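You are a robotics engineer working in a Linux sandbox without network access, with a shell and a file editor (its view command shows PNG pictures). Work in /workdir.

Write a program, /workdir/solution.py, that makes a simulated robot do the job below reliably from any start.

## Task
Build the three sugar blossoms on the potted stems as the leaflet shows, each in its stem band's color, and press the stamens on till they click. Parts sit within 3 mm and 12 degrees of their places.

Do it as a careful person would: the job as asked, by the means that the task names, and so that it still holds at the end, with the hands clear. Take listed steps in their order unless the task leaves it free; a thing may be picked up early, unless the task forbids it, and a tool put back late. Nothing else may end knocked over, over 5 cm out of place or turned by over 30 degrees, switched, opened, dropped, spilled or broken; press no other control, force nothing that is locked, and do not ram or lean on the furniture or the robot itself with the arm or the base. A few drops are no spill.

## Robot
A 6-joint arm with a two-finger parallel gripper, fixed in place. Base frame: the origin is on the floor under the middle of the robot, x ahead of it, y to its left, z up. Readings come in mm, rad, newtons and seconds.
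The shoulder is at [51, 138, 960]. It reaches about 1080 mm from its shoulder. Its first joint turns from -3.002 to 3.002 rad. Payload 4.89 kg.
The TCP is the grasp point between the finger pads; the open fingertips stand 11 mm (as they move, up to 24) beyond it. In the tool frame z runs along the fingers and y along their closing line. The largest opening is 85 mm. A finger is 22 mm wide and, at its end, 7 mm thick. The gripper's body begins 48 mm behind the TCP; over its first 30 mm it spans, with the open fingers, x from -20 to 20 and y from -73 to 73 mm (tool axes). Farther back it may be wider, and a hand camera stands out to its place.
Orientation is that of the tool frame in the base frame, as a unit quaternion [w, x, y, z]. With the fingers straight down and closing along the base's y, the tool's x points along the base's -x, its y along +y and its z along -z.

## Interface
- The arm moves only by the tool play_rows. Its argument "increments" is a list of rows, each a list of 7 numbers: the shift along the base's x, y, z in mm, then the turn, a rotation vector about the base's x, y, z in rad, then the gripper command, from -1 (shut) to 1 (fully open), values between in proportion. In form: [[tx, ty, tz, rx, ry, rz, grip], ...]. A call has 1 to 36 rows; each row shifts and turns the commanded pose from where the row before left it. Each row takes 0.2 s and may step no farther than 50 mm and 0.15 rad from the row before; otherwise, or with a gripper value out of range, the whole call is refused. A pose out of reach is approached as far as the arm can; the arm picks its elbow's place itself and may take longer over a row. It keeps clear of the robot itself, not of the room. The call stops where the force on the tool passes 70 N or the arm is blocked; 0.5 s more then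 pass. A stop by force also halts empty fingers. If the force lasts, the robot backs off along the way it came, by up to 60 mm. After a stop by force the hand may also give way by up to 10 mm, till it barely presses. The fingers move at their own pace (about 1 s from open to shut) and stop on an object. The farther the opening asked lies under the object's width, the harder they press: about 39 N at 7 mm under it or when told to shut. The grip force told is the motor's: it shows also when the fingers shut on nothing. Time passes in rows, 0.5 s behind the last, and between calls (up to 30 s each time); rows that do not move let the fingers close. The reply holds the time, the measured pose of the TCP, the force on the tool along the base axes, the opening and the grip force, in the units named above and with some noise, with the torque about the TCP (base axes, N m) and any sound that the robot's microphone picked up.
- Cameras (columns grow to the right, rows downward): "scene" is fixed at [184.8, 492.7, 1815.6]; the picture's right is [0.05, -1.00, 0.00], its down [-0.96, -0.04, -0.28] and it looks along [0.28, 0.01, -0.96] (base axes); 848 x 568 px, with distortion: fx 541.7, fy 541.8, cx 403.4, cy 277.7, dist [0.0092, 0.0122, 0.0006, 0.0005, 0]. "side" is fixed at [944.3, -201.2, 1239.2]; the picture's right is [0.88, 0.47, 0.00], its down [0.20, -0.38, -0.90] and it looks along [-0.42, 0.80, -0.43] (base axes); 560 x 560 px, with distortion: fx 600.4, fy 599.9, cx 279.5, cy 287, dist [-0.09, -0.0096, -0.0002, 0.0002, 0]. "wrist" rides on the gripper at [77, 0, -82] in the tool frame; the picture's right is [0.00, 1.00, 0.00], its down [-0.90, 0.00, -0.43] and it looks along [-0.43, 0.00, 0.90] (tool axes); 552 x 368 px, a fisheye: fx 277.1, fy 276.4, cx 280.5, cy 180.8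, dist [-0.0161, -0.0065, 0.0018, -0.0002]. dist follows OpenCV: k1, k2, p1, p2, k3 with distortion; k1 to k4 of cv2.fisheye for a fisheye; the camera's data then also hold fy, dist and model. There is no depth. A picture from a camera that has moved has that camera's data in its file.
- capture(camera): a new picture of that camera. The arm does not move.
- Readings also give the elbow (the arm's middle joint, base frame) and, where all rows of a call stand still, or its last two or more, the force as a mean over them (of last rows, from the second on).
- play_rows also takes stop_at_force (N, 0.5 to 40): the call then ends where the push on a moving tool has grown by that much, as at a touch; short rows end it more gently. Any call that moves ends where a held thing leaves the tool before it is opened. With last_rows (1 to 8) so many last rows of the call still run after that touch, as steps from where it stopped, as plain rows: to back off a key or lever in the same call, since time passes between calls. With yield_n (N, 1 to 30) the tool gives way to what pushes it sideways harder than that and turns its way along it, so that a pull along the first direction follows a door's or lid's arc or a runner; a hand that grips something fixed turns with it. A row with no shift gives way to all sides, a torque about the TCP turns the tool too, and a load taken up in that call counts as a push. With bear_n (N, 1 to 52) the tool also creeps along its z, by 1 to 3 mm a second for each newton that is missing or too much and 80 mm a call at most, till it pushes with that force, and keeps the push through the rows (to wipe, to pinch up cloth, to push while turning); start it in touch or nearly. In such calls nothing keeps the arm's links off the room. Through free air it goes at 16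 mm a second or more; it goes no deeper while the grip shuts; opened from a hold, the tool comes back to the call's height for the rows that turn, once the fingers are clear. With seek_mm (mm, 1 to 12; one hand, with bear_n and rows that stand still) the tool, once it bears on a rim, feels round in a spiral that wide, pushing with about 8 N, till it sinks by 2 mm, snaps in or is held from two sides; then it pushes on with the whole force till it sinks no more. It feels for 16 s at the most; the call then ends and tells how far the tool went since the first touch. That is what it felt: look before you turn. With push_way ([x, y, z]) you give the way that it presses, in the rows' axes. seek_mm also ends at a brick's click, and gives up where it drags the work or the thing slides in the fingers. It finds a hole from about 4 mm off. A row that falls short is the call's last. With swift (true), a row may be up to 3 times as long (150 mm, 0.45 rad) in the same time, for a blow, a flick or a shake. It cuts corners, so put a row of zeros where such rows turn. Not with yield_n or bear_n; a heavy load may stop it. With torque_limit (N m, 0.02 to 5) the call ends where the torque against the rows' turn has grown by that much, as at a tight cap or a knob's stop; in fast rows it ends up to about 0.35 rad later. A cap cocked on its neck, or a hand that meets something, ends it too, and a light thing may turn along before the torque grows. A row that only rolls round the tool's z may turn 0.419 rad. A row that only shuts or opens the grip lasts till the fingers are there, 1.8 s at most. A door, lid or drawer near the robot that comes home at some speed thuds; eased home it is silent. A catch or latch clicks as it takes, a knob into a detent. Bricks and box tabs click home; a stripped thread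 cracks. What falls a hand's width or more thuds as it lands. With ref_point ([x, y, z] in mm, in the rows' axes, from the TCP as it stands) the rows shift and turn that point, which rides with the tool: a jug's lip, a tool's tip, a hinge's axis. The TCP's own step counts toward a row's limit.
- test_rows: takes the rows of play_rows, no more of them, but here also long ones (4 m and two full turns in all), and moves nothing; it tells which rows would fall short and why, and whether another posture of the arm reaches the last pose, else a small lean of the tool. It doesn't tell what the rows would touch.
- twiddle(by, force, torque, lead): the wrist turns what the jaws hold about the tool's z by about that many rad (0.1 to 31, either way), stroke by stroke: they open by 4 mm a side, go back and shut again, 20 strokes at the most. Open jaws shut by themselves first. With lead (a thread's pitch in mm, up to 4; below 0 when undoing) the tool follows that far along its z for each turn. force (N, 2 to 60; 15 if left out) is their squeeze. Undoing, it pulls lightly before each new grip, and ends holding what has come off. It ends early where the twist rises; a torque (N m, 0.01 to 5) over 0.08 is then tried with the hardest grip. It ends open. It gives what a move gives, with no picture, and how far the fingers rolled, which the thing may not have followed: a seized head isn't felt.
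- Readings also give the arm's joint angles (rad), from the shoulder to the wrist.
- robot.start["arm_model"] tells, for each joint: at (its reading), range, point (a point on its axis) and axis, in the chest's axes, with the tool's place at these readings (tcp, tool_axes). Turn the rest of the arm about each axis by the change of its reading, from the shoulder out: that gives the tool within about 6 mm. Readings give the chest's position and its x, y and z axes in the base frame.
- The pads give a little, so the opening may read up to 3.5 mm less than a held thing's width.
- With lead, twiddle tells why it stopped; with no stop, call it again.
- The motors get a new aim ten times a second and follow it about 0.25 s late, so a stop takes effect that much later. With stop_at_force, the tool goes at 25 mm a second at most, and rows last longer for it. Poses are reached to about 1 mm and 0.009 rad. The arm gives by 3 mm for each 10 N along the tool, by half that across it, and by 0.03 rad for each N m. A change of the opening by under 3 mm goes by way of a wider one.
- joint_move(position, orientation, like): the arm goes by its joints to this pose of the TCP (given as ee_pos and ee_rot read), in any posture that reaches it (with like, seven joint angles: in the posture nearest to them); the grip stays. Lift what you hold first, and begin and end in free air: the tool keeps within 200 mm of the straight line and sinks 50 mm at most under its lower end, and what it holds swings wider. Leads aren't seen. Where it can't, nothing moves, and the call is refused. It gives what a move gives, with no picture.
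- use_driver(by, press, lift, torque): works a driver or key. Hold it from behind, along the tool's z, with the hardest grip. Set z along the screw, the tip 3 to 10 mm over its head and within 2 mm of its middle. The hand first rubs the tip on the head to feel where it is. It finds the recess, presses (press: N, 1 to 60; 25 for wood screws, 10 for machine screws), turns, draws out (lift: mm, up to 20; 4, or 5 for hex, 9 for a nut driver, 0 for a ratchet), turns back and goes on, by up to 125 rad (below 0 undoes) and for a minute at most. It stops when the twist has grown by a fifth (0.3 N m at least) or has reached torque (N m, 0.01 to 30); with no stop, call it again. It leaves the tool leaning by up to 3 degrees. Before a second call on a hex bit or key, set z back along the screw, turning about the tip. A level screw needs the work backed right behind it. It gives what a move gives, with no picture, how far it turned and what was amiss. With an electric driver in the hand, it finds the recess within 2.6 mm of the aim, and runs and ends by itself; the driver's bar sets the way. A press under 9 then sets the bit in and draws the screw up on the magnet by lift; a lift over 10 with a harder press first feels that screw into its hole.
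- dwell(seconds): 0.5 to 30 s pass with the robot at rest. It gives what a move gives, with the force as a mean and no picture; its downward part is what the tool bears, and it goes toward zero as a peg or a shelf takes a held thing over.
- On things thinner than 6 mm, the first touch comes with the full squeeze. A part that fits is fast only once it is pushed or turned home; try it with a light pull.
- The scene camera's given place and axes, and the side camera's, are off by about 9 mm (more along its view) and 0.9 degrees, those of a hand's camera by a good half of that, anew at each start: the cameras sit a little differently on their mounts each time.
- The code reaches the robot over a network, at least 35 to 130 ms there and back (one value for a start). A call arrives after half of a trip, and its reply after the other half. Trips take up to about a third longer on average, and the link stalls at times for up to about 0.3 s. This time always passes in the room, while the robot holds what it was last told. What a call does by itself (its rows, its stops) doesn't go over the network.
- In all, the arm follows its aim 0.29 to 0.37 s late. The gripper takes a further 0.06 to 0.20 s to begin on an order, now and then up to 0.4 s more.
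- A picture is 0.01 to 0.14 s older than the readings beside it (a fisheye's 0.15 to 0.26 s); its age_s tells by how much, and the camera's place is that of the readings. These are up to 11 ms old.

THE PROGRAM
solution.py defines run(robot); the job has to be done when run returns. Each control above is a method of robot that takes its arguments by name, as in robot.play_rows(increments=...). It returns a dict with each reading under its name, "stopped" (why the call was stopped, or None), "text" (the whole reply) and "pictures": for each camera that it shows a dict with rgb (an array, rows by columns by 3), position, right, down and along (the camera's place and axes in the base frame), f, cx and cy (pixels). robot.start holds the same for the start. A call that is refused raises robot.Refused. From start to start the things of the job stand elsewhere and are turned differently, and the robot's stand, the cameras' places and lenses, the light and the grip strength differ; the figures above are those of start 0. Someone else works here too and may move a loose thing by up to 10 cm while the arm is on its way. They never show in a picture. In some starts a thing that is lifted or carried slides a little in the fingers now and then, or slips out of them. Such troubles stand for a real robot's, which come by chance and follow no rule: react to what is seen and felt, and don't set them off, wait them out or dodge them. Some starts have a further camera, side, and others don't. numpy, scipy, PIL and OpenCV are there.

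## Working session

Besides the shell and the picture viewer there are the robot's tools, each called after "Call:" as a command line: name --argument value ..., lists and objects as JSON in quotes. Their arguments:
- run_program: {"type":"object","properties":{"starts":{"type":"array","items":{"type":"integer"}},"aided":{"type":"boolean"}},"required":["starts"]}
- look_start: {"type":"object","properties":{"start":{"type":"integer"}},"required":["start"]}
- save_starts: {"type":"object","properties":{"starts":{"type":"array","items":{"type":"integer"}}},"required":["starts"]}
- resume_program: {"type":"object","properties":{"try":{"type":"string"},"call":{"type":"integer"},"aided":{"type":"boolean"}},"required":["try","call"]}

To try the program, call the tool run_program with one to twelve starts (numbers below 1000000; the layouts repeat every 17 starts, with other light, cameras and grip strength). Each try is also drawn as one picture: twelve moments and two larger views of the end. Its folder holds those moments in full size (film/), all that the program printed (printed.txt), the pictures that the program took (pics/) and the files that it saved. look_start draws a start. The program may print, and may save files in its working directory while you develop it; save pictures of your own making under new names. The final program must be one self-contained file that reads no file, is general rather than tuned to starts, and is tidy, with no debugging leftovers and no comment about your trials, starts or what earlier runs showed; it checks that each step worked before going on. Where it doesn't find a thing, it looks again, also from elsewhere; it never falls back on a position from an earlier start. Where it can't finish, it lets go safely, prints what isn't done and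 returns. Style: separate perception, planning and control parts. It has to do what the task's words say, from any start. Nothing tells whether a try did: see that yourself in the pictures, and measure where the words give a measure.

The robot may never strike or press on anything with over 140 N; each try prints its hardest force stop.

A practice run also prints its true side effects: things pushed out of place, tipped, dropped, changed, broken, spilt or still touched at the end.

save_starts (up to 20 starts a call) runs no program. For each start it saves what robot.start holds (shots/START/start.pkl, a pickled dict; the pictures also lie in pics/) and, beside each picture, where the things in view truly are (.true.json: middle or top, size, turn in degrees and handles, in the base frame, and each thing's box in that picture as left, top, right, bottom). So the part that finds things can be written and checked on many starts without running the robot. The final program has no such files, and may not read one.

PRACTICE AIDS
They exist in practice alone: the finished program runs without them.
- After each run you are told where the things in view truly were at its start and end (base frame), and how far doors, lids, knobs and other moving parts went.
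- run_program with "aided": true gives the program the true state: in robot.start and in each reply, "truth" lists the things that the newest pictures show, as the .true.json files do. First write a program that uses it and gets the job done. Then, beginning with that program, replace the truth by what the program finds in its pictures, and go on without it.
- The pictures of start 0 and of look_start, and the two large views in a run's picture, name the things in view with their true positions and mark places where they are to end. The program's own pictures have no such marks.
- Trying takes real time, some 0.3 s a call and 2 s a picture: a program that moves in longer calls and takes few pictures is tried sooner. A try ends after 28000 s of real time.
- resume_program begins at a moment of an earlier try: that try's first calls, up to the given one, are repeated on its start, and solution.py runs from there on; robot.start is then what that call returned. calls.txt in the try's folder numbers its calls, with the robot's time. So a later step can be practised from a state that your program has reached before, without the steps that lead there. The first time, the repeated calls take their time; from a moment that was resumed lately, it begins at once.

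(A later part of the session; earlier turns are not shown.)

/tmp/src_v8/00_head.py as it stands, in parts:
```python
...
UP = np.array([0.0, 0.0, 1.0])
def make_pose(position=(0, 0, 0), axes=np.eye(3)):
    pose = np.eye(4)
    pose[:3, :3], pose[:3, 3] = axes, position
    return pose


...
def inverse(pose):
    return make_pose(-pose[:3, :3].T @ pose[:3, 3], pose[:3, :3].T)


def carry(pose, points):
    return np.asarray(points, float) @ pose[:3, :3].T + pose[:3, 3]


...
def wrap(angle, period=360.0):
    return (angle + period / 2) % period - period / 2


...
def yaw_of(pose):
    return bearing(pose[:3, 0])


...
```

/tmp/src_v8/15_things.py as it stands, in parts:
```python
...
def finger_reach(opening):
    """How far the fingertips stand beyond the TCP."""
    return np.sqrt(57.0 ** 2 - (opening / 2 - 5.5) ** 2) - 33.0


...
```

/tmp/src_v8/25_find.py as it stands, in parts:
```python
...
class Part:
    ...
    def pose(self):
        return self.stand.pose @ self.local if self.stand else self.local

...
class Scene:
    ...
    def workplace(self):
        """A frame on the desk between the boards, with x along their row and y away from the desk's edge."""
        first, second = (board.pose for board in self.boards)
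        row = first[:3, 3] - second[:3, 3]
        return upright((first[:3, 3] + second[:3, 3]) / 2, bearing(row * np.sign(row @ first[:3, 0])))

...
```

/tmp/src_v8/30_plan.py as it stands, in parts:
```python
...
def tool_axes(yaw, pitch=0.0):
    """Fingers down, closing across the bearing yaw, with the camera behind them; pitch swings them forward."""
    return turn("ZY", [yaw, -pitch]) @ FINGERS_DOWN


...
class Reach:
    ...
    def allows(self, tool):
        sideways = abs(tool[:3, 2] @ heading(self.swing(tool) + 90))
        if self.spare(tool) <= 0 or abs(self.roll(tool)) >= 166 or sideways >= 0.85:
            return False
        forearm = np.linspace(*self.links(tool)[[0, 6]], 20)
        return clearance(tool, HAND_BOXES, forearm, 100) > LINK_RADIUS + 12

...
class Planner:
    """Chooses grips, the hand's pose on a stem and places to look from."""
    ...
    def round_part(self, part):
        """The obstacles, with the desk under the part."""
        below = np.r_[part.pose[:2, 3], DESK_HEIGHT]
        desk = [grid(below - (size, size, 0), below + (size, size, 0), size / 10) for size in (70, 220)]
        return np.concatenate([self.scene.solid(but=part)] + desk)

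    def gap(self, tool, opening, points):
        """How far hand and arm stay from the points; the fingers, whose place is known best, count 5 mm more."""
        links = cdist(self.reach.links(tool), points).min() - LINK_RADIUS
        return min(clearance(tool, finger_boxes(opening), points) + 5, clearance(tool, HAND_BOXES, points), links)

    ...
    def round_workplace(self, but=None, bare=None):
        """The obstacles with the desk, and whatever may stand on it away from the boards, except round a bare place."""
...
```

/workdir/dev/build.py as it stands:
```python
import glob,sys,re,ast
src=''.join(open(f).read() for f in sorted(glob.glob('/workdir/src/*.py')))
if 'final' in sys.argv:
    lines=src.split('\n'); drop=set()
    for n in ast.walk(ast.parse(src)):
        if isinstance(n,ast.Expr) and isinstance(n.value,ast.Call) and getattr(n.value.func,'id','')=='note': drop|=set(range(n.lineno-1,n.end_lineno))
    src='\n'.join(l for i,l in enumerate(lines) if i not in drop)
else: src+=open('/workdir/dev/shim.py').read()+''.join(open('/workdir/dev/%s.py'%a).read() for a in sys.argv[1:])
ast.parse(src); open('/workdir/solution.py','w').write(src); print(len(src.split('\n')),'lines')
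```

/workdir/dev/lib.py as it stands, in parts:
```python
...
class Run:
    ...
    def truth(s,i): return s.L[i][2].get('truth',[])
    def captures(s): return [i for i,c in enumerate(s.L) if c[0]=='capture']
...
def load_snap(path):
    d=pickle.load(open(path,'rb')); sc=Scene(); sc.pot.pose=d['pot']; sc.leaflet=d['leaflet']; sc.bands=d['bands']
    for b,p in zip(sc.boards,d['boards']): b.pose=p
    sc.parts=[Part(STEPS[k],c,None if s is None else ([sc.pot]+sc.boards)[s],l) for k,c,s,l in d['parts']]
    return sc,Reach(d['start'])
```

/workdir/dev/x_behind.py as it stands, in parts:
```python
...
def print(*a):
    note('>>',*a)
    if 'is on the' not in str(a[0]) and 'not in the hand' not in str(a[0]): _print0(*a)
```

View /workdir/runs/028_start308/film.png

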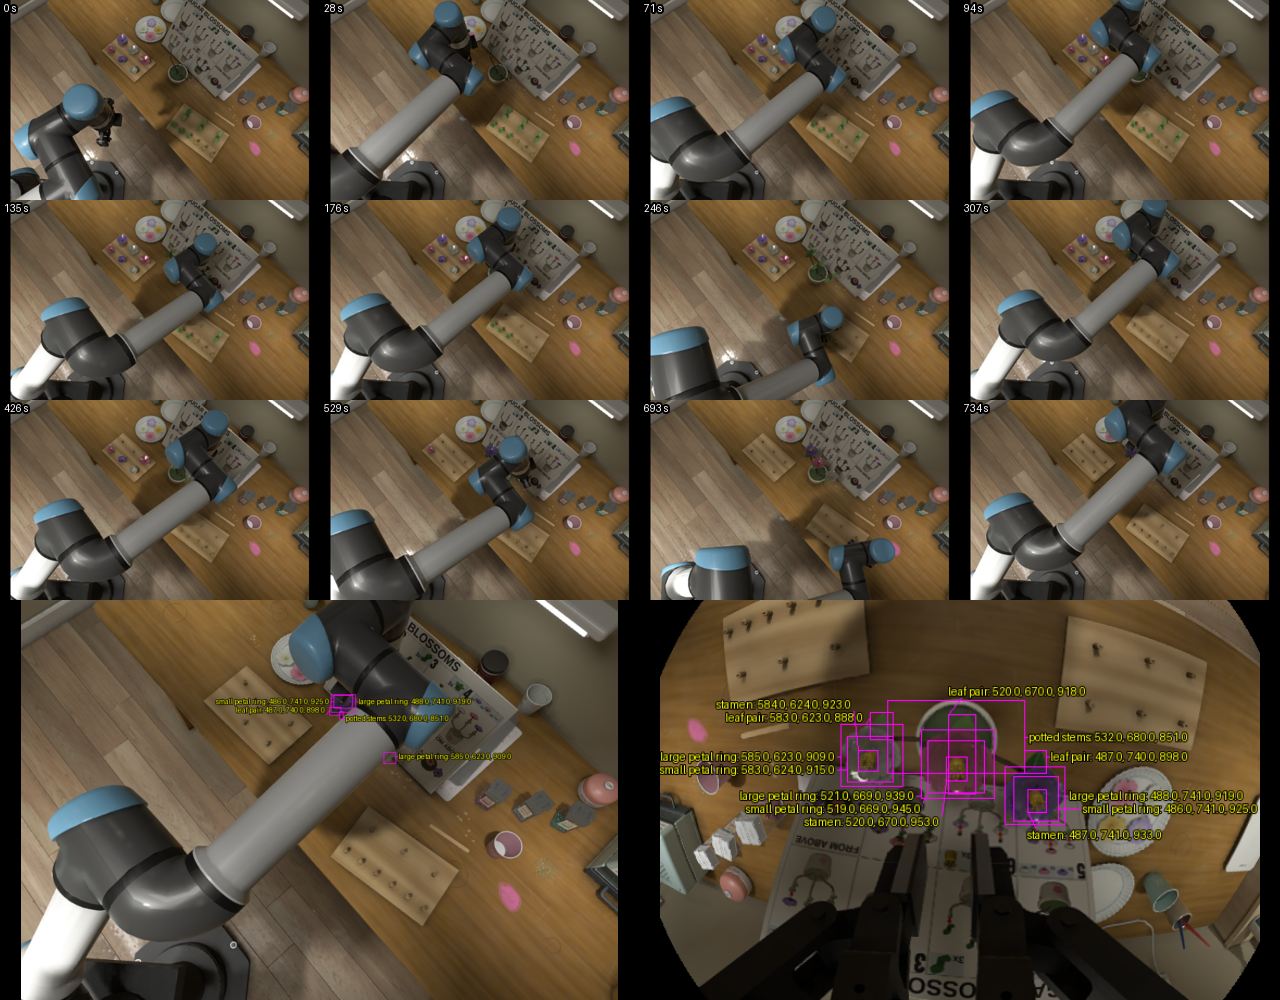

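```bash
cd /workdir; cat dev/snap.py; cat dev/mont.py | head -30; sed -n '/^20[0-9] /,/^26[0-9] /p' runs/027_start227/notes.txt | cut -c1-200 | head -70
```

```text
# replays a logged run up to a call, and pickles the scene as the planner had it when it gave up / at that call
import sys
exec(open('/workdir/dev/lib.py').read())
def note(*a): pass
R=Run(sys.argv[1]); N=int(sys.argv[2])
class Rob:
    class Refused(Exception): pass
    def __init__(s): s.i=0; s.start=fat(R.L[0][2])
    def __getattr__(s,n):
        def f(**k):
            s.i+=1
            if s.i>N or R.L[s.i][0]!=n: print('stopped at',s.i); raise KeyboardInterrupt
            return fat(R.L[s.i][2])
        return f
b=Builder(Rob())
try: b.build()
except KeyboardInterrupt: pass
sc=b.scene
pickle.dump(dict(start={k:v for k,v in R.L[0][2].items() if k!='pictures'},pot=sc.pot.pose,boards=[x.pose for x in sc.boards],leaflet=sc.leaflet,bands=sc.bands,
  parts=[(STEPS.index(p.kind),p.colour,None if p.stand is None else ([sc.pot]+sc.boards).index(p.stand),p.local) for p in sc.parts]),open(sys.argv[3],'wb'))
import sys, cv2, numpy as np
def mont(ims, cols, scale=1.0):
    ims=[cv2.resize(i,None,fx=scale,fy=scale,interpolation=cv2.INTER_AREA if scale<1 else cv2.INTER_CUBIC) for i in ims]
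    h=max(i.shape[0] for i in ims); w=max(i.shape[1] for i in ims)
    rows=(len(ims)+cols-1)//cols
    out=np.zeros((rows*h,cols*w,3),np.uint8)
    for k,i in enumerate(ims):
        out[k//cols*h:k//cols*h+i.shape[0],k%cols*w:k%cols*w+i.shape[1]]=i
    return out
if __name__=='__main__':
    out,cols,scale=sys.argv[1],int(sys.argv[2]),float(sys.argv[3])
    cv2.imwrite(out,mont([cv2.imread(f) for f in sys.argv[4:]],cols,scale))
202 t316 loose green calyx cover 0.20 edge 0.06 [500.18 685.37 916.68] 124.29 [(120, 0.12), (160, 0.12), (110, 0.11), (110, 0.1), (130, 0.1)]
212 t332 loose green calyx cover 0.20 edge 0.06 [520.56 652.74 927.25] 103.36 [(60, 0.12), (100, 0.12), (80, 0.12), (70, 0.1), (150, 0.1)]
212 t332 grip cost inf
212 t332 pinch cost 3.00 4806
212 t332 pick green calyx False yaw -160.04 pitch -20.00 rel 80.15 26.51 35.51
217 t354 gripped 26.40 13.80 [ 0.16 -0.08 -0.13] [-0.36 -0.57 -0.07]
220 t362 !! play_rows ['heard: thud', 'stopped in row 23: the held thing left the tool; the commanded pose is now the measured one'] [515.1, 651.6, 1028.3] 21.10
221 t363 >> Trying again: the green calyx is not in the hand.
229 t378 confirm pot edge 0.42 1629.92 colour 0.82 0.98 [525.79 708.72 749.42] -121.58
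229 t378 confirm board of greens edge 0.40 302.37 colour 0.75 1.00 [677.09 534.24 749.38] -47.44
229 t378 candidate green calyx 0.77 [507.02 722.88 837.75] 0.78 0.52
229 t378 candidate green calyx 0.72 [504.01 693.26 891.35] 0.55 0.38
229 t378 candidate green calyx 0.44 [519.19 742.2  788.  ] 0.67 0.52
229 t378 candidate green calyx 0.41 [506.03 655.31 936.02] 0.33 0.11
229 t378 candidate green calyx 0.32 [554.9  734.27 756.  ] 0.68 0.49
229 t378 candidate green calyx 0.31 [507.28 769.98 756.  ] 0.35 0.22
229 t378 candidate green calyx 0.26 [547.16 656.25 891.35] 0.32 0.23
229 t378 candidate green calyx 0.24 [542.8  690.39 833.29] 0.59 0.54
229 t378 candidate green calyx 0.18 [533.77 716.93 846.69] 0.33 0.52
229 t378 candidate green calyx 0.18 [529.44 635.67 944.95] 0.22 0.10
229 t378 candidate green calyx 0.17 [507.28 714.43 772.  ] 0.43 0.53
229 t378 candidate green calyx 0.17 [550.93 706.49 780.  ] 0.61 0.54
229 t378 candidate green calyx 0.15 [477.26 699.21 922.62] 0.13 0.11
229 t378 candidate green calyx 0.12 [494.98 719.79 904.75] 0.17 0.17
240 t392 loose green calyx cover 0.22 edge 0.07 [518.88 661.14 925.65] 66.75 [(70, 0.13), (50, 0.12), (40, 0.12), (160, 0.11), (150, 0.11)]
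250 t409 loose green calyx cover 0.21 edge 0.06 [531.59 651.83 928.9 ] 110.50 [(110, 0.13), (40, 0.11), (150, 0.11), (60, 0.11), (110, 0.1)]
258 t426 confirm pot edge 0.43 2199.81 colour 0.78 0.93 [525.6  708.28 749.46] -121.57
258 t426 candidate green calyx 0.57 [496.13 713.28 886.92] 0.46 0.28
258 t426 candidate green calyx 0.39 [524.37 712.47 755.21] 0.57 0.55
258 t426 candidate green calyx 0.38 [504.54 692.64 779.21] 0.46 0.48
258 t426 candidate green calyx 0.33 [544.2  688.68 787.21] 0.58 0.54
258 t426 candidate green calyx 0.33 [537.94 682.35 869.06] 0.34 0.55
258 t426 candidate green calyx 0.30 [512.48 748.16 755.21] 0.41 0.44
258 t426 candidate green calyx 0.29 [518.2  699.72 846.72] 0.55 0.55
258 t426 candidate green calyx 0.28 [501.8  730.77 833.32] 0.39 0.54
258 t426 candidate green calyx 0.25 [515.2  670.09 927.12] 0.21 0.15
258 t426 candidate green calyx 0.23 [571.96 692.64 755.21] 0.33 0.47
258 t426 candidate green calyx 0.22 [500.15 695.08 940.52] 0.17 0.08
258 t426 candidate green calyx 0.14 [539.59 718.04 846.72] 0.21 0.49
258 t426 candidate green calyx 0.14 [496.61 720.4  755.21] 0.27 0.42
258 t426 candidate green calyx 0.14 [493.1  741.36 904.79] 0.13 0.11
258 t426 candidate green calyx 0.13 [491.79 689.73 851.19] 0.27 0.47
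258 t426 candidate green calyx 0.11 [528.34 668.85 755.21] 0.15 0.38
258 t426 candidate green calyx 0.09 [562.35 672.59 891.39] 0.11 0.20
258 t426 candidate green calyx 0.09 [473.73 685.09 936.06] 0.09 0.09
258 t426 candidate green calyx 0.08 [579.89 652.99 755.21] 0.11 0.11
258 t426 candidate green calyx 0.08 [456.96 728.33 755.21] 0.09 0.08
258 t426 candidate green calyx 0.07 [476.79 700.57 755.21] 0.10 0.22
258 t426 candidate green calyx 0.07 [627.48 613.33 779.21] 0.05 0.04
258 t426 candidate green calyx 0.07 [565.35 702.21 819.92] 0.32 0.51
258 t426 candidate green calyx 0.06 [556.1  660.92 787.21] 0.12 0.41
258 t426 candidate green calyx 0.06 [667.13 649.02 771.21] 0.04 0.05
267 t439 loose green calyx cover 0.23 edge 0.07 [489.65 689.03 925.13] 122.77 [(120, 0.14), (140, 0.13), (130, 0.13), (120, 0.13), (120, 0.12)]
```

View /workdir/runs/027_start229/film.png

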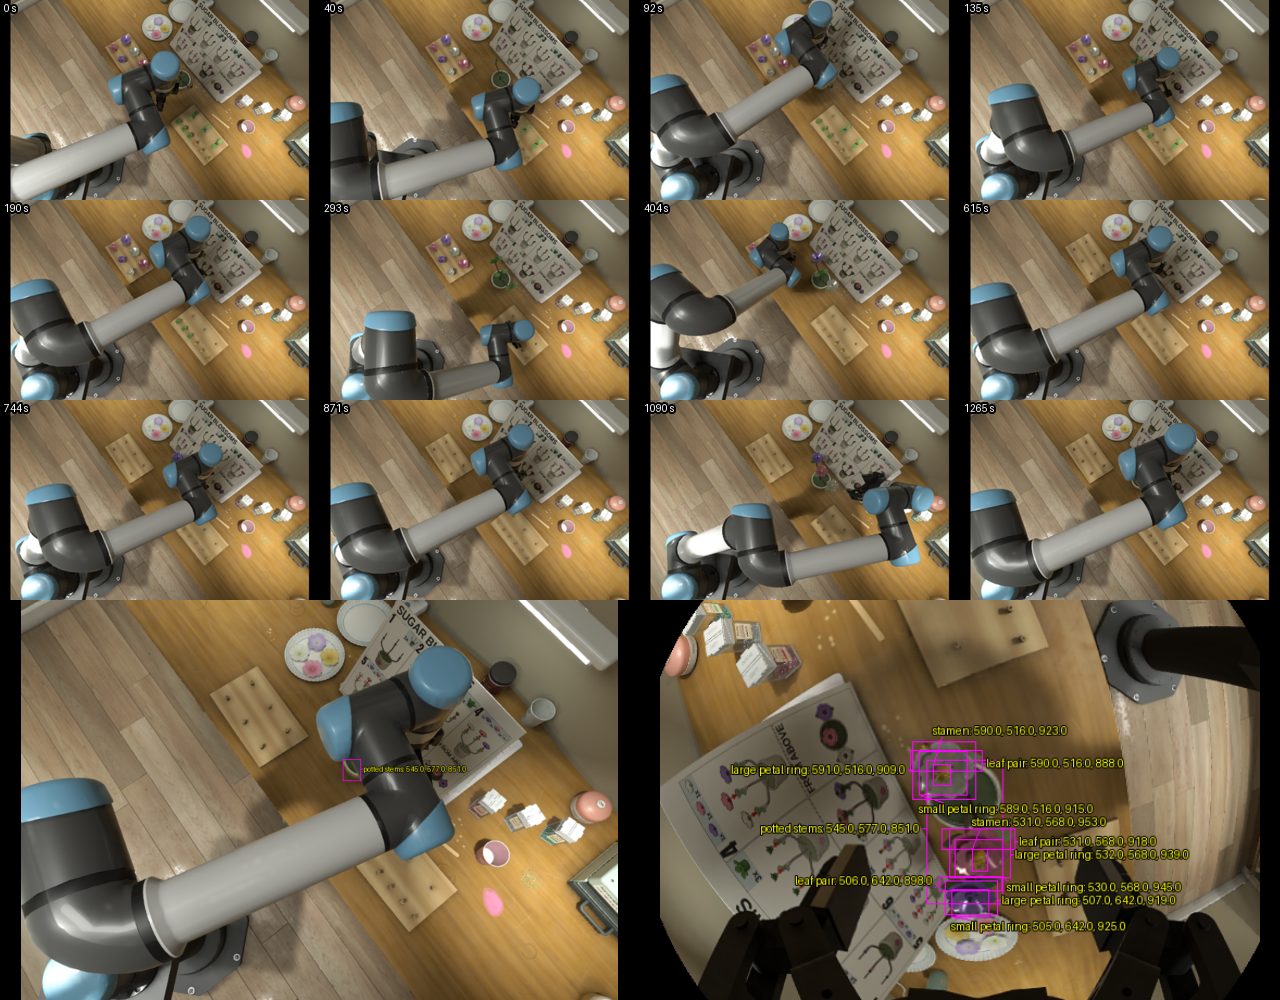

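```bash
cd /workdir; awk '$1>=150 && $1<=221' runs/027_start227/notes.txt | grep -v candidate | cut -c1-220; awk '$1>=150 && $1<=221' runs/027_start227/notes.txt | grep candidate | head -8; cat src/27_loose.py
```

```text
153 t224 gripped 25.80 17.10 [-0.17  0.08 -0.16] [-0.3   0.02  0.14]
154 t224 held green calyx True edge 0.42 [0.42] [ 0.08  0.24 -0.01 -0.14 -0.28 -0.08]
157 t229 INJECT green calyx [32.33 92.2   0.  ]
158 t231 !! play_rows ['heard: thud'] [587.9, 720.3, 1008.1] 36.40
159 t232 >> Trying again: the green calyx is not in the hand.
161 t234 confirm pot edge 0.38 588.79 colour 0.64 0.84 [526.71 707.62 748.97] -121.55
161 t234 part green calyx edge 0.11 75.00 colour 0.23 1.00 moved [ 0.3   0.81 -0.01] -12.26 [0.11 0.1  0.09 0.1  0.11 0.11]
163 t236 confirm pot edge 0.41 1289.80 colour 0.73 0.88 [526.14 707.8  748.93] -121.52
163 t236 part green calyx edge 0.10 159.70 colour 0.28 1.00 moved [-0.2  -2.18  0.12] 14.88 [0.1  0.09 0.1  0.08 0.08 0.08]
171 t249 confirm pot edge 0.42 1729.46 colour 0.82 0.94 [525.62 708.53 749.1 ] -121.48
178 t272 loose green calyx cover 0.32 edge 0.23 [700.06 706.25 758.4 ] 60.53 [(60, 0.32), (60, 0.31), (140, 0.26), (140, 0.25), (60, 0.25)]
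190 t298 loose green calyx cover 0.20 edge 0.06 [519.84 687.88 877.01] 165.45 [(170, 0.12), (170, 0.11), (30, 0.11), (140, 0.11), (50, 0.11)]
202 t316 loose green calyx cover 0.20 edge 0.06 [500.18 685.37 916.68] 124.29 [(120, 0.12), (160, 0.12), (110, 0.11), (110, 0.1), (130, 0.1)]
212 t332 loose green calyx cover 0.20 edge 0.06 [520.56 652.74 927.25] 103.36 [(60, 0.12), (100, 0.12), (80, 0.12), (70, 0.1), (150, 0.1)]
212 t332 grip cost inf
212 t332 pinch cost 3.00 4806
212 t332 pick green calyx False yaw -160.04 pitch -20.00 rel 80.15 26.51 35.51
217 t354 gripped 26.40 13.80 [ 0.16 -0.08 -0.13] [-0.36 -0.57 -0.07]
220 t362 !! play_rows ['heard: thud', 'stopped in row 23: the held thing left the tool; the commanded pose is now the measured one'] [515.1, 651.6, 1028.3] 21.10
221 t363 >> Trying again: the green calyx is not in the hand.
171 t249 candidate green calyx 0.58 [512.22 698.4  864.23] 0.57 0.49
171 t249 candidate green calyx 0.56 [701.22 704.65 756.  ] 0.41 0.04
171 t249 candidate green calyx 0.52 [537.02 672.74 891.03] 0.60 0.35
171 t249 candidate green calyx 0.41 [507.92 674.84 931.23] 0.45 0.11
171 t249 candidate green calyx 0.41 [526.22 721.27 846.36] 0.46 0.52
171 t249 candidate green calyx 0.37 [510.98 646.77 949.1 ] 0.31 0.10


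def paint(view, points, width):
    """A mask of the pixels round the points; width is in mm."""
    mask = np.zeros(view.rgb.shape[:2], np.float32)
    pixels = view.project(points)
    seen = view.shows(pixels, 0)
    if not seen.any():
        return mask
    mask[pixels[seen, 1].astype(int), pixels[seen, 0].astype(int)] = 1
    size = int(width * view.focal[0] / np.median(np.linalg.norm(points[seen] - view.eye, axis=1))) // 2 * 2 + 3
    return cv2.dilate(mask, np.ones((size, size)))


def unexplained(view, colour, known):
    """A mask of the pixels that show neither the hand nor one of the known (colour, points) of this colour."""
    mask = view.clear_part()
    for other, points in known:
        if other == colour:
            mask = mask * (1 - paint(view, points, 4 if len(points) < 1000 else 10))
    return mask


def colour_in_space(views, known, colour, points, blur):
    """How well all the views that see each point agree that it has the colour, and how many see it."""
    total = count = np.zeros(points.shape[:-1])
    for view in views:
        sigma = blur * view.scale_at(points.reshape(-1, 3).mean(axis=0))
        image = cv2.GaussianBlur(view.likeness(colour) * unexplained(view, colour, known), (0, 0), sigma)
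        pixels = view.project(points)
        seen = view.shows(pixels) * sample(view.clear_part(), pixels)
        total, count = total + seen * np.log(sample(image, pixels) + 0.06), count + seen
    return np.maximum(np.exp(total / np.maximum(count, 1e-3)) - 0.06, 0) * (count > 0.5), count


def spot_loose(part, now, at_first, points):
    """Those of the points that show the part's colour and did not at first, the likeliest first.

    now and at_first each hold views and the things known in them.
    """
    blur = min(radius_of(part.kind) / 3, 6)
    (colour, count), (before, _) = (colour_in_space(*sight, part.colour, points, blur) for sight in (now, at_first))
    scores, points = ((colour - before) * np.clip(count - 1, 0, 1.5)).ravel(), points.reshape(-1, 3)
    places, least = [], 0.05
    while len(places) < 4 and scores.max() > least:
        peak = np.argmax(scores)
        distances = np.linalg.norm((points - points[peak]) * (1, 1, 0.4), axis=1)
        note("candidate", part, scores.max(), points[peak], colour.flat[peak], before.ravel()[distances < 20].max())
        if before.ravel()[distances < 20].max() < 0.6 * colour.flat[peak]:
            places.append(points[peak])
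            least = max(least, scores[peak] / 4)
        scores[distances < 12 + radius_of(part.kind)] = 0
    return places


def all_attitudes(kind):
    """Turns that cover every way that a part may lie; a stamen rests on its side or on an end."""
    tilts, spins = (3, [0]) if kind is STAMEN else (9, np.arange(0, kind.period, 18))
    return [turn("ZYZ", [way, tilt, spin - way]) for tilt in np.linspace(0, 180, tilts) for spin in spins
            for way in np.linspace(0, 360, int(15 * np.sin(np.radians(tilt))) + 1, endpoint=False)]


def match_silhouettes(part, views, known, place):
    """For each attitude, the pose near a place in which the part best covers its colour, with a score up to 1."""
    size = radius_of(part.kind)
    cell, reach = size / 14, 0.6 * size + 6
    body = part_solid(part.kind, round(cell * 0.8, 1)) - middle_of(part.kind)
    shifts = grid(-reach * np.ones(3), reach * np.ones(3), cell)
    slack = int(1.8 * reach / cell) + 1
    plane = cell * np.mgrid[-slack - 15:slack + 16, -slack - 15:slack + 16].transpose(1, 2, 0)
    patches = []
    for view in views:
        across = unit(np.cross(place - view.eye, view.pose[:3, 0]))
        axes = np.array([across, unit(np.cross(place - view.eye, across))])
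        pixels = view.project(place + plane @ axes)
        worth = (np.minimum(2 * view.likeness(part.colour), 1) - 0.4) * unexplained(view, part.colour, known)
        patches.append((axes, sample(worth, pixels), tuple(np.round(shifts @ axes.T / cell + slack).astype(int).T)))
    matches = []
    for attitude in all_attitudes(part.kind):
        total, area = 0, 0
        for axes, patch, cells in patches:
            mask = np.zeros((31, 31), np.float32)
            mask[tuple(np.round(body @ (axes @ attitude).T / cell + 15).astype(int).T)] = 1
            total, area = total + cv2.matchTemplate(patch, mask, cv2.TM_CCORR)[cells], area + mask.sum()
        pose = make_pose(place + shifts[np.argmax(total)] - attitude @ middle_of(part.kind), attitude)
        matches.append((total.max(), total.max() / (0.6 * area), pose))
    return [match[1:] for match in sorted(matches, key=lambda match: -match[0])]


def fit_loose(part, views, known, obstacles, place):
    """How well the views show a part that lies anyhow near a place, and its pose."""
    starts = []
    for cover, pose in match_silhouettes(part, views, known, place):
        alike = [other for _, other in starts if other[:3, 2] @ pose[:3, 2] > 0.6]
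        if len(alike) < 5 and len(starts) < 16:
            starts.append((cover, pose))
    fits = []
    for cover, pose in starts:
        turns = UP[None] if part.kind is STAMEN else pose[:3, :3].T
        twists = np.r_[np.eye(6)[:3], np.c_[np.cross(turns, -pose[:3, :3] @ middle_of(part.kind)), turns]]
        search = np.r_[1.5, 1.5, 2.5, 0.2, 0.2, 0.17][:len(twists)]
        for share in (1, 0.4):
            fit = fit_edges(part.shape, pose, views, Freedom(twists, share * search, 2 * search), obstacles)
            pose = fit.pose
        fits.append((fit.score + min(0.3 * cover, fit.score), fit))
    score, fit = max(fits, key=lambda entry: entry[0])
    note("loose", part, "cover", (score - fit.score) / 0.3, "edge", fit.score, carry(fit.pose, middle_of(part.kind)), tilt_of(fit.pose),
         sorted({(round(tilt_of(f.pose) / 10) * 10, round(float(w), 2)) for w, f in fits}, key=lambda x: -x[1])[:5])
    return score, fit.pose
```

```bash
cd /workdir; sed -n 1,60p dev/lib.py; python - <<'EOF'
exec(open('/workdir/dev/lib.py').read())
R=Run('027_start227')
last=None
for i in R.captures():
    if 150<i<420:
        T=[(np.round(t['centre']).tolist(),round(t.get('tilt',0))) for t in R.truth(i) if t['name']=='calyx']
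        if T!=last: print(i,T)
        last=T
EOF
```

```text
import glob,pickle,sys,time,json
sys.path.insert(0,'/workdir/dev')
for _f in sorted(glob.glob('/workdir/src/*.py')): exec(compile(open(_f).read(),_f,'exec'))
from mont import mont
np.set_printoptions(precision=2,suppress=True,linewidth=200)
def _fmt(a):
    if isinstance(a,np.ndarray): return np.array2string(a,precision=2,suppress_small=True,max_line_width=300)
    if isinstance(a,(float,np.floating)): return '%.2f'%a
    return str(a)
def note(*a): print(*map(_fmt,a))
NOM=make_pose((76.9,0.06,-81.6),turn("ZX",[90,-25.485]))
def V(path,x=None):
    p=pickle.load(open(path,'rb')); v=View(p); v.opening=p.get('width',85); v.tool=v.given_pose@inverse(NOM); v.obstacles=carry(v.tool,finger_faces(v.opening))
    if x is not None: v.pose=v.given_pose@twisted(np.eye(4),x)
    return v
def draw(v,items,centre=None,half=60,zoom=4,obst=NO_FACES):
    c=v.project(np.array(centre if centre is not None else items[0][1][:3,3]+[0,0,5.]))
    x0,y0=np.round(c-half).astype(int)
    im=cv2.copyMakeBorder(v.rgb,300,300,300,300,cv2.BORDER_CONSTANT)[max(y0+300,0):y0+300+2*half,max(x0+300,0):x0+300+2*half]
    if im.shape[:2]!=(2*half,2*half): return np.zeros((2*half*zoom,2*half*zoom,3),np.uint8)
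    im=(np.clip(im/max(np.percentile(im,99),20),0,1)**0.7*255).astype(np.uint8)[:,:,::-1]
    im=cv2.resize(im,None,fx=zoom,fy=zoom,interpolation=cv2.INTER_CUBIC)
    for sh,pose in items:
        pr=probe_edges(v,sh,pose,obst,3)
        if pr is None: continue
        votes,off=edge_match(pr,np.zeros(len(pr.points)),0.7)
        for p,w in zip(pr.pixels,votes):
            q=((p-[x0,y0]+.5)*zoom-.5)*16
            cv2.circle(im,(int(q[0]),int(q[1])),14,(0,int(255*min(1,w*2.5)),255),-1,cv2.LINE_AA,4)
    return im
def fat(r):
    r=dict(r)
    if r.get('pictures'): r['pictures']={k:dict(p,rgb=cv2.imdecode(p['rgb'],1)) for k,p in r['pictures'].items()}
    return r
import re as _re
class Run:
    def __init__(s,name):
        s.L=pickle.load(open(f'/workdir/runs/{name}/log.pkl','rb')); s.notes=open(f'/workdir/runs/{name}/notes.txt').read()
        m=_re.findall(r'mount \[(.*?)\]',s.notes); s.corr=twisted(np.eye(4),np.array(m[-1].split(),float)/[1,1,1,1e3,1e3,1e3]) if m else np.eye(4)
    def reading(s,i): return next(r for n,k,r in s.L[i::-1] if n!='capture')
    def view(s,i,cam='wrist'):
        v=View(fat(s.L[i][2])['pictures'][cam]); v.opening=s.reading(i)['grip_width']; v.tool=v.given_pose@inverse(NOM)
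        v.obstacles=carry(v.tool,finger_faces(v.opening)); v.pose=v.given_pose@s.corr; return v
    def on_tool(s,i):
        v=s.view(i); return v.placed(NOM@s.corr,finger_faces(v.opening))
    def truth(s,i): return s.L[i][2].get('truth',[])
    def captures(s): return [i for i,c in enumerate(s.L) if c[0]=='capture']
def sheet(ims,cols,path):
    h=max(i.shape[0] for i in ims); w=max(i.shape[1] for i in ims)
    ims=[cv2.copyMakeBorder(i,0,h-i.shape[0],0,w-i.shape[1],cv2.BORDER_CONSTANT) for i in ims]
    ims+=[np.zeros_like(ims[0])]*(-len(ims)%cols)
    cv2.imwrite(path,np.vstack([np.hstack(ims[k:k+cols]) for k in range(0,len(ims),cols)]))
def true_scene(i):
    s=pickle.load(open(f'/workdir/shots/{i}/start.pkl','rb')); R=Reach(s)
    t=json.load(open(glob.glob(f'/workdir/shots/{i}/pics/*scene.true.json')[0])); t=t if isinstance(t,list) else t['things']
    sc=Scene(); pot=t[0]; sc.pot.pose=upright((*pot['centre'][:2],750),pot['yaw'])@upright((0,3.5,0))@upright((0,-3.5,0))
    lv=[x for x in t if x['name']=='leaf pair']; lr=[x for x in t if x['name'].startswith('large')]
    for b,xs in zip(sc.boards,(lv,lr)):
        b.pose=upright((*np.mean([x['centre'] for x in xs],axis=0)[:2],750),xs[0]['yaw'])@upright((0,-42,0))
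    sc.bands=PETAL_COLOURS
154 [([488.0, 643.0, 907.0], 0), ([602.0, 556.0, 781.0], 0), ([633.0, 523.0, 781.0], 0)]
161 [([488.0, 643.0, 907.0], 0), ([700.0, 707.0, 759.0], 60), ([633.0, 523.0, 781.0], 0)]
223 [([488.0, 643.0, 907.0], 0), ([503.0, 729.0, 826.0], 54), ([633.0, 523.0, 781.0], 0)]
384 [([488.0, 643.0, 907.0], 0), ([503.0, 729.0, 826.0], 54), ([633.0, 524.0, 781.0], 0)]
389 [([488.0, 643.0, 907.0], 0), ([503.0, 729.0, 826.0], 54), ([485.0, 646.0, 1014.0], 8)]
397 [([488.0, 643.0, 907.0], 0), ([503.0, 729.0, 826.0], 54), ([409.0, 718.0, 756.0], 0)]
```

```bash
cd /workdir; tail -12 dev/lib.py; (python dev/snap.py 027_start225 579 /tmp/s225.pkl > /tmp/a.txt 2>&1 &); sed -i 's/^b=Builder(Rob())/b=Builder(Rob())/' dev/snap.py; python dev/snap.py 027_start229 478 /tmp/s229.pkl; sleep 30; cat /tmp/a.txt; ls -la /tmp/s22*.pkl
```

```text
    lv=[x for x in t if x['name']=='leaf pair']; lr=[x for x in t if x['name'].startswith('large')]
    for b,xs in zip(sc.boards,(lv,lr)):
        b.pose=upright((*np.mean([x['centre'] for x in xs],axis=0)[:2],750),xs[0]['yaw'])@upright((0,-42,0))
    sc.bands=PETAL_COLOURS
    return sc,R
KINDS={'leaf pair':LEAVES,'calyx':CALYX,'large petal ring':LARGE_RING,'small petal ring':SMALL_RING,'stamen':STAMEN}
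CENTRE={LEAVES:(0,0,3),CALYX:(0,1.35,6),LARGE_RING:(0,0.75,7),SMALL_RING:(0,-0.35,7),STAMEN:(0,0,9)}
def load_snap(path):
    d=pickle.load(open(path,'rb')); sc=Scene(); sc.pot.pose=d['pot']; sc.leaflet=d['leaflet']; sc.bands=d['bands']
    for b,p in zip(sc.boards,d['boards']): b.pose=p
    sc.parts=[Part(STEPS[k],c,None if s is None else ([sc.pot]+sc.boards)[s],l) for k,c,s,l in d['parts']]
    return sc,Reach(d['start'])
The green leaf pair is on the purple stem.
The green leaf pair is on the white stem.
The green leaf pair is on the pink stem.
The green calyx is on the purple stem.
The green calyx is on the white stem.
The green calyx is on the pink stem.
The purple large ring is on the purple stem.
The white large ring is on the white stem.
The pink large ring is on the pink stem.
The purple small ring is on the purple stem.
The white small ring is on the white stem.
The pink small ring is on the pink stem.
Trying again: a move was hindered (it fell short).
Trying again: a move was hindered (it fell short).
Trying again: the yellow stamen is not in the hand.
Left for now: the fingers cannot get at the yellow stamen.
stopped at 479
-rw-r--r-- 1 agent agent 43181 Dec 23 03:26 /tmp/s229.pkl
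```

```bash
cd /workdir; sleep 20; cat /tmp/a.txt | tail -5; ls /tmp/s22*.pkl; cat > /tmp/t1.py <<'EOF'
exec(open('/workdir/dev/lib.py').read())
for f in ['/tmp/s229.pkl','/tmp/s225.pkl','/tmp/s219.pkl']:
    try: sc,Re=load_snap(f)
    except Exception as e: print(e); continue
    P=Planner(sc,Re); W=sc.workplace(); loose=[p for p in sc.parts if p.stand is None and p.local is not None]
    if not loose: print(f,'no loose'); continue
    part=loose[0]; L=carry(inverse(W),sc.leaflet)
    print(f,part,'pot',carry(inverse(W),sc.pot.pose[:3,3]),'yaw',wrap(yaw_of(sc.pot.pose)-yaw_of(W)),'part',carry(inverse(W),part.middle),'leaflet foot',L[L[:,2]<1][[0,-1]])
    for name,pts in (('all',P.round_workplace(part,part.middle)),('noclutter',P.round_part(part))):
        res=[]
        for yaw,pitch in itertools.product(range(0,360,10),(30,15,0,-15,-30,-45,-60,-70,-78)):
            ax=tool_axes(yaw+yaw_of(W),pitch); tool=make_pose(part.middle+(8+abs(pitch)/6)*UP-finger_reach(0)*ax[:,2],ax)
            if P.reach.allows(tool): res.append((round(P.gap(tool,0,pts),1),yaw,pitch))
        print('  ',name,sorted(res)[::-1][:8])
EOF
python /tmp/t1.py
```

```text
Trying again: a move was hindered (it fell short).
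Trying again: a move was hindered (it fell short).
Trying again: the white small ring is not in the hand.
Left for now: the fingers cannot get at the white small ring.
stopped at 580
/tmp/s225.pkl
/tmp/s229.pkl
/tmp/s229.pkl yellow stamen pot [ 15.51 124.73   0.46] yaw 165.88595948274008 part [ 85.29 151.31   9.67] leaflet foot [[-212.96  229.32    0.34]
 [ 236.7   196.8     0.34]]
   all [(np.float64(0.1), 310, 15), (np.float64(0.0), 350, 15), (np.float64(0.0), 350, 0), (np.float64(0.0), 350, -15), (np.float64(0.0), 350, -30), (np.float64(0.0), 350, -45), (np.float64(0.0), 350, -60), (np.float64(0.0), 340, 30)]
   noclutter [(np.float64(5.2), 0, -60), (np.float64(5.0), 200, 30), (np.float64(1.2), 190, 30), (np.float64(0.7), 0, -70), (np.float64(0.1), 310, 15), (np.float64(0.0), 350, 15), (np.float64(0.0), 350, 0), (np.float64(0.0), 350, -15)]
/tmp/s225.pkl white small ring pot [ 0.32 65.7   0.39] yaw 39.01960168742093 part [-29.2  161.69   6.51] leaflet foot [[-215.98  186.3     0.12]
 [ 214.4   213.03    0.12]]
   all [(np.float64(4.5), 50, -15), (np.float64(2.1), 40, -15), (np.float64(0.2), 340, 15), (np.float64(0.2), 330, 15), (np.float64(0.0), 350, 30), (np.float64(0.0), 350, 15), (np.float64(0.0), 350, 0), (np.float64(0.0), 350, -15)]
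   noclutter [(np.float64(4.5), 50, -15), (np.float64(3.4), 0, 30), (np.float64(2.9), 340, 15), (np.float64(2.1), 40, -15), (np.float64(0.2), 330, 15), (np.float64(0.0), 350, 30), (np.float64(0.0), 350, 15), (np.float64(0.0), 350, 0)]Traceback (most recent call last):
  File "/tmp/t1.py", line 8, in <module>
    print(f,part,'pot',carry(inverse(W),sc.pot.pose[:3,3]),'yaw',wrap(yaw_of(sc.pot.pose)-yaw_of(W)),'part',carry(inverse(W),part.middle),'leaflet foot',L[L[:,2]<1][[0,-1]])
                                                                                                                                                         ~~~~~~~~~~~^^^^^^^^
IndexError: index 0 is out of bounds for axis 0 with size 0
```

```bash
cd /workdir; python dev/build.py; df -h /workdir | tail -1; du -sh runs
```

```text
2354 lines
/dev/vda        252G   14G   68G  17% /
12G	runs
```

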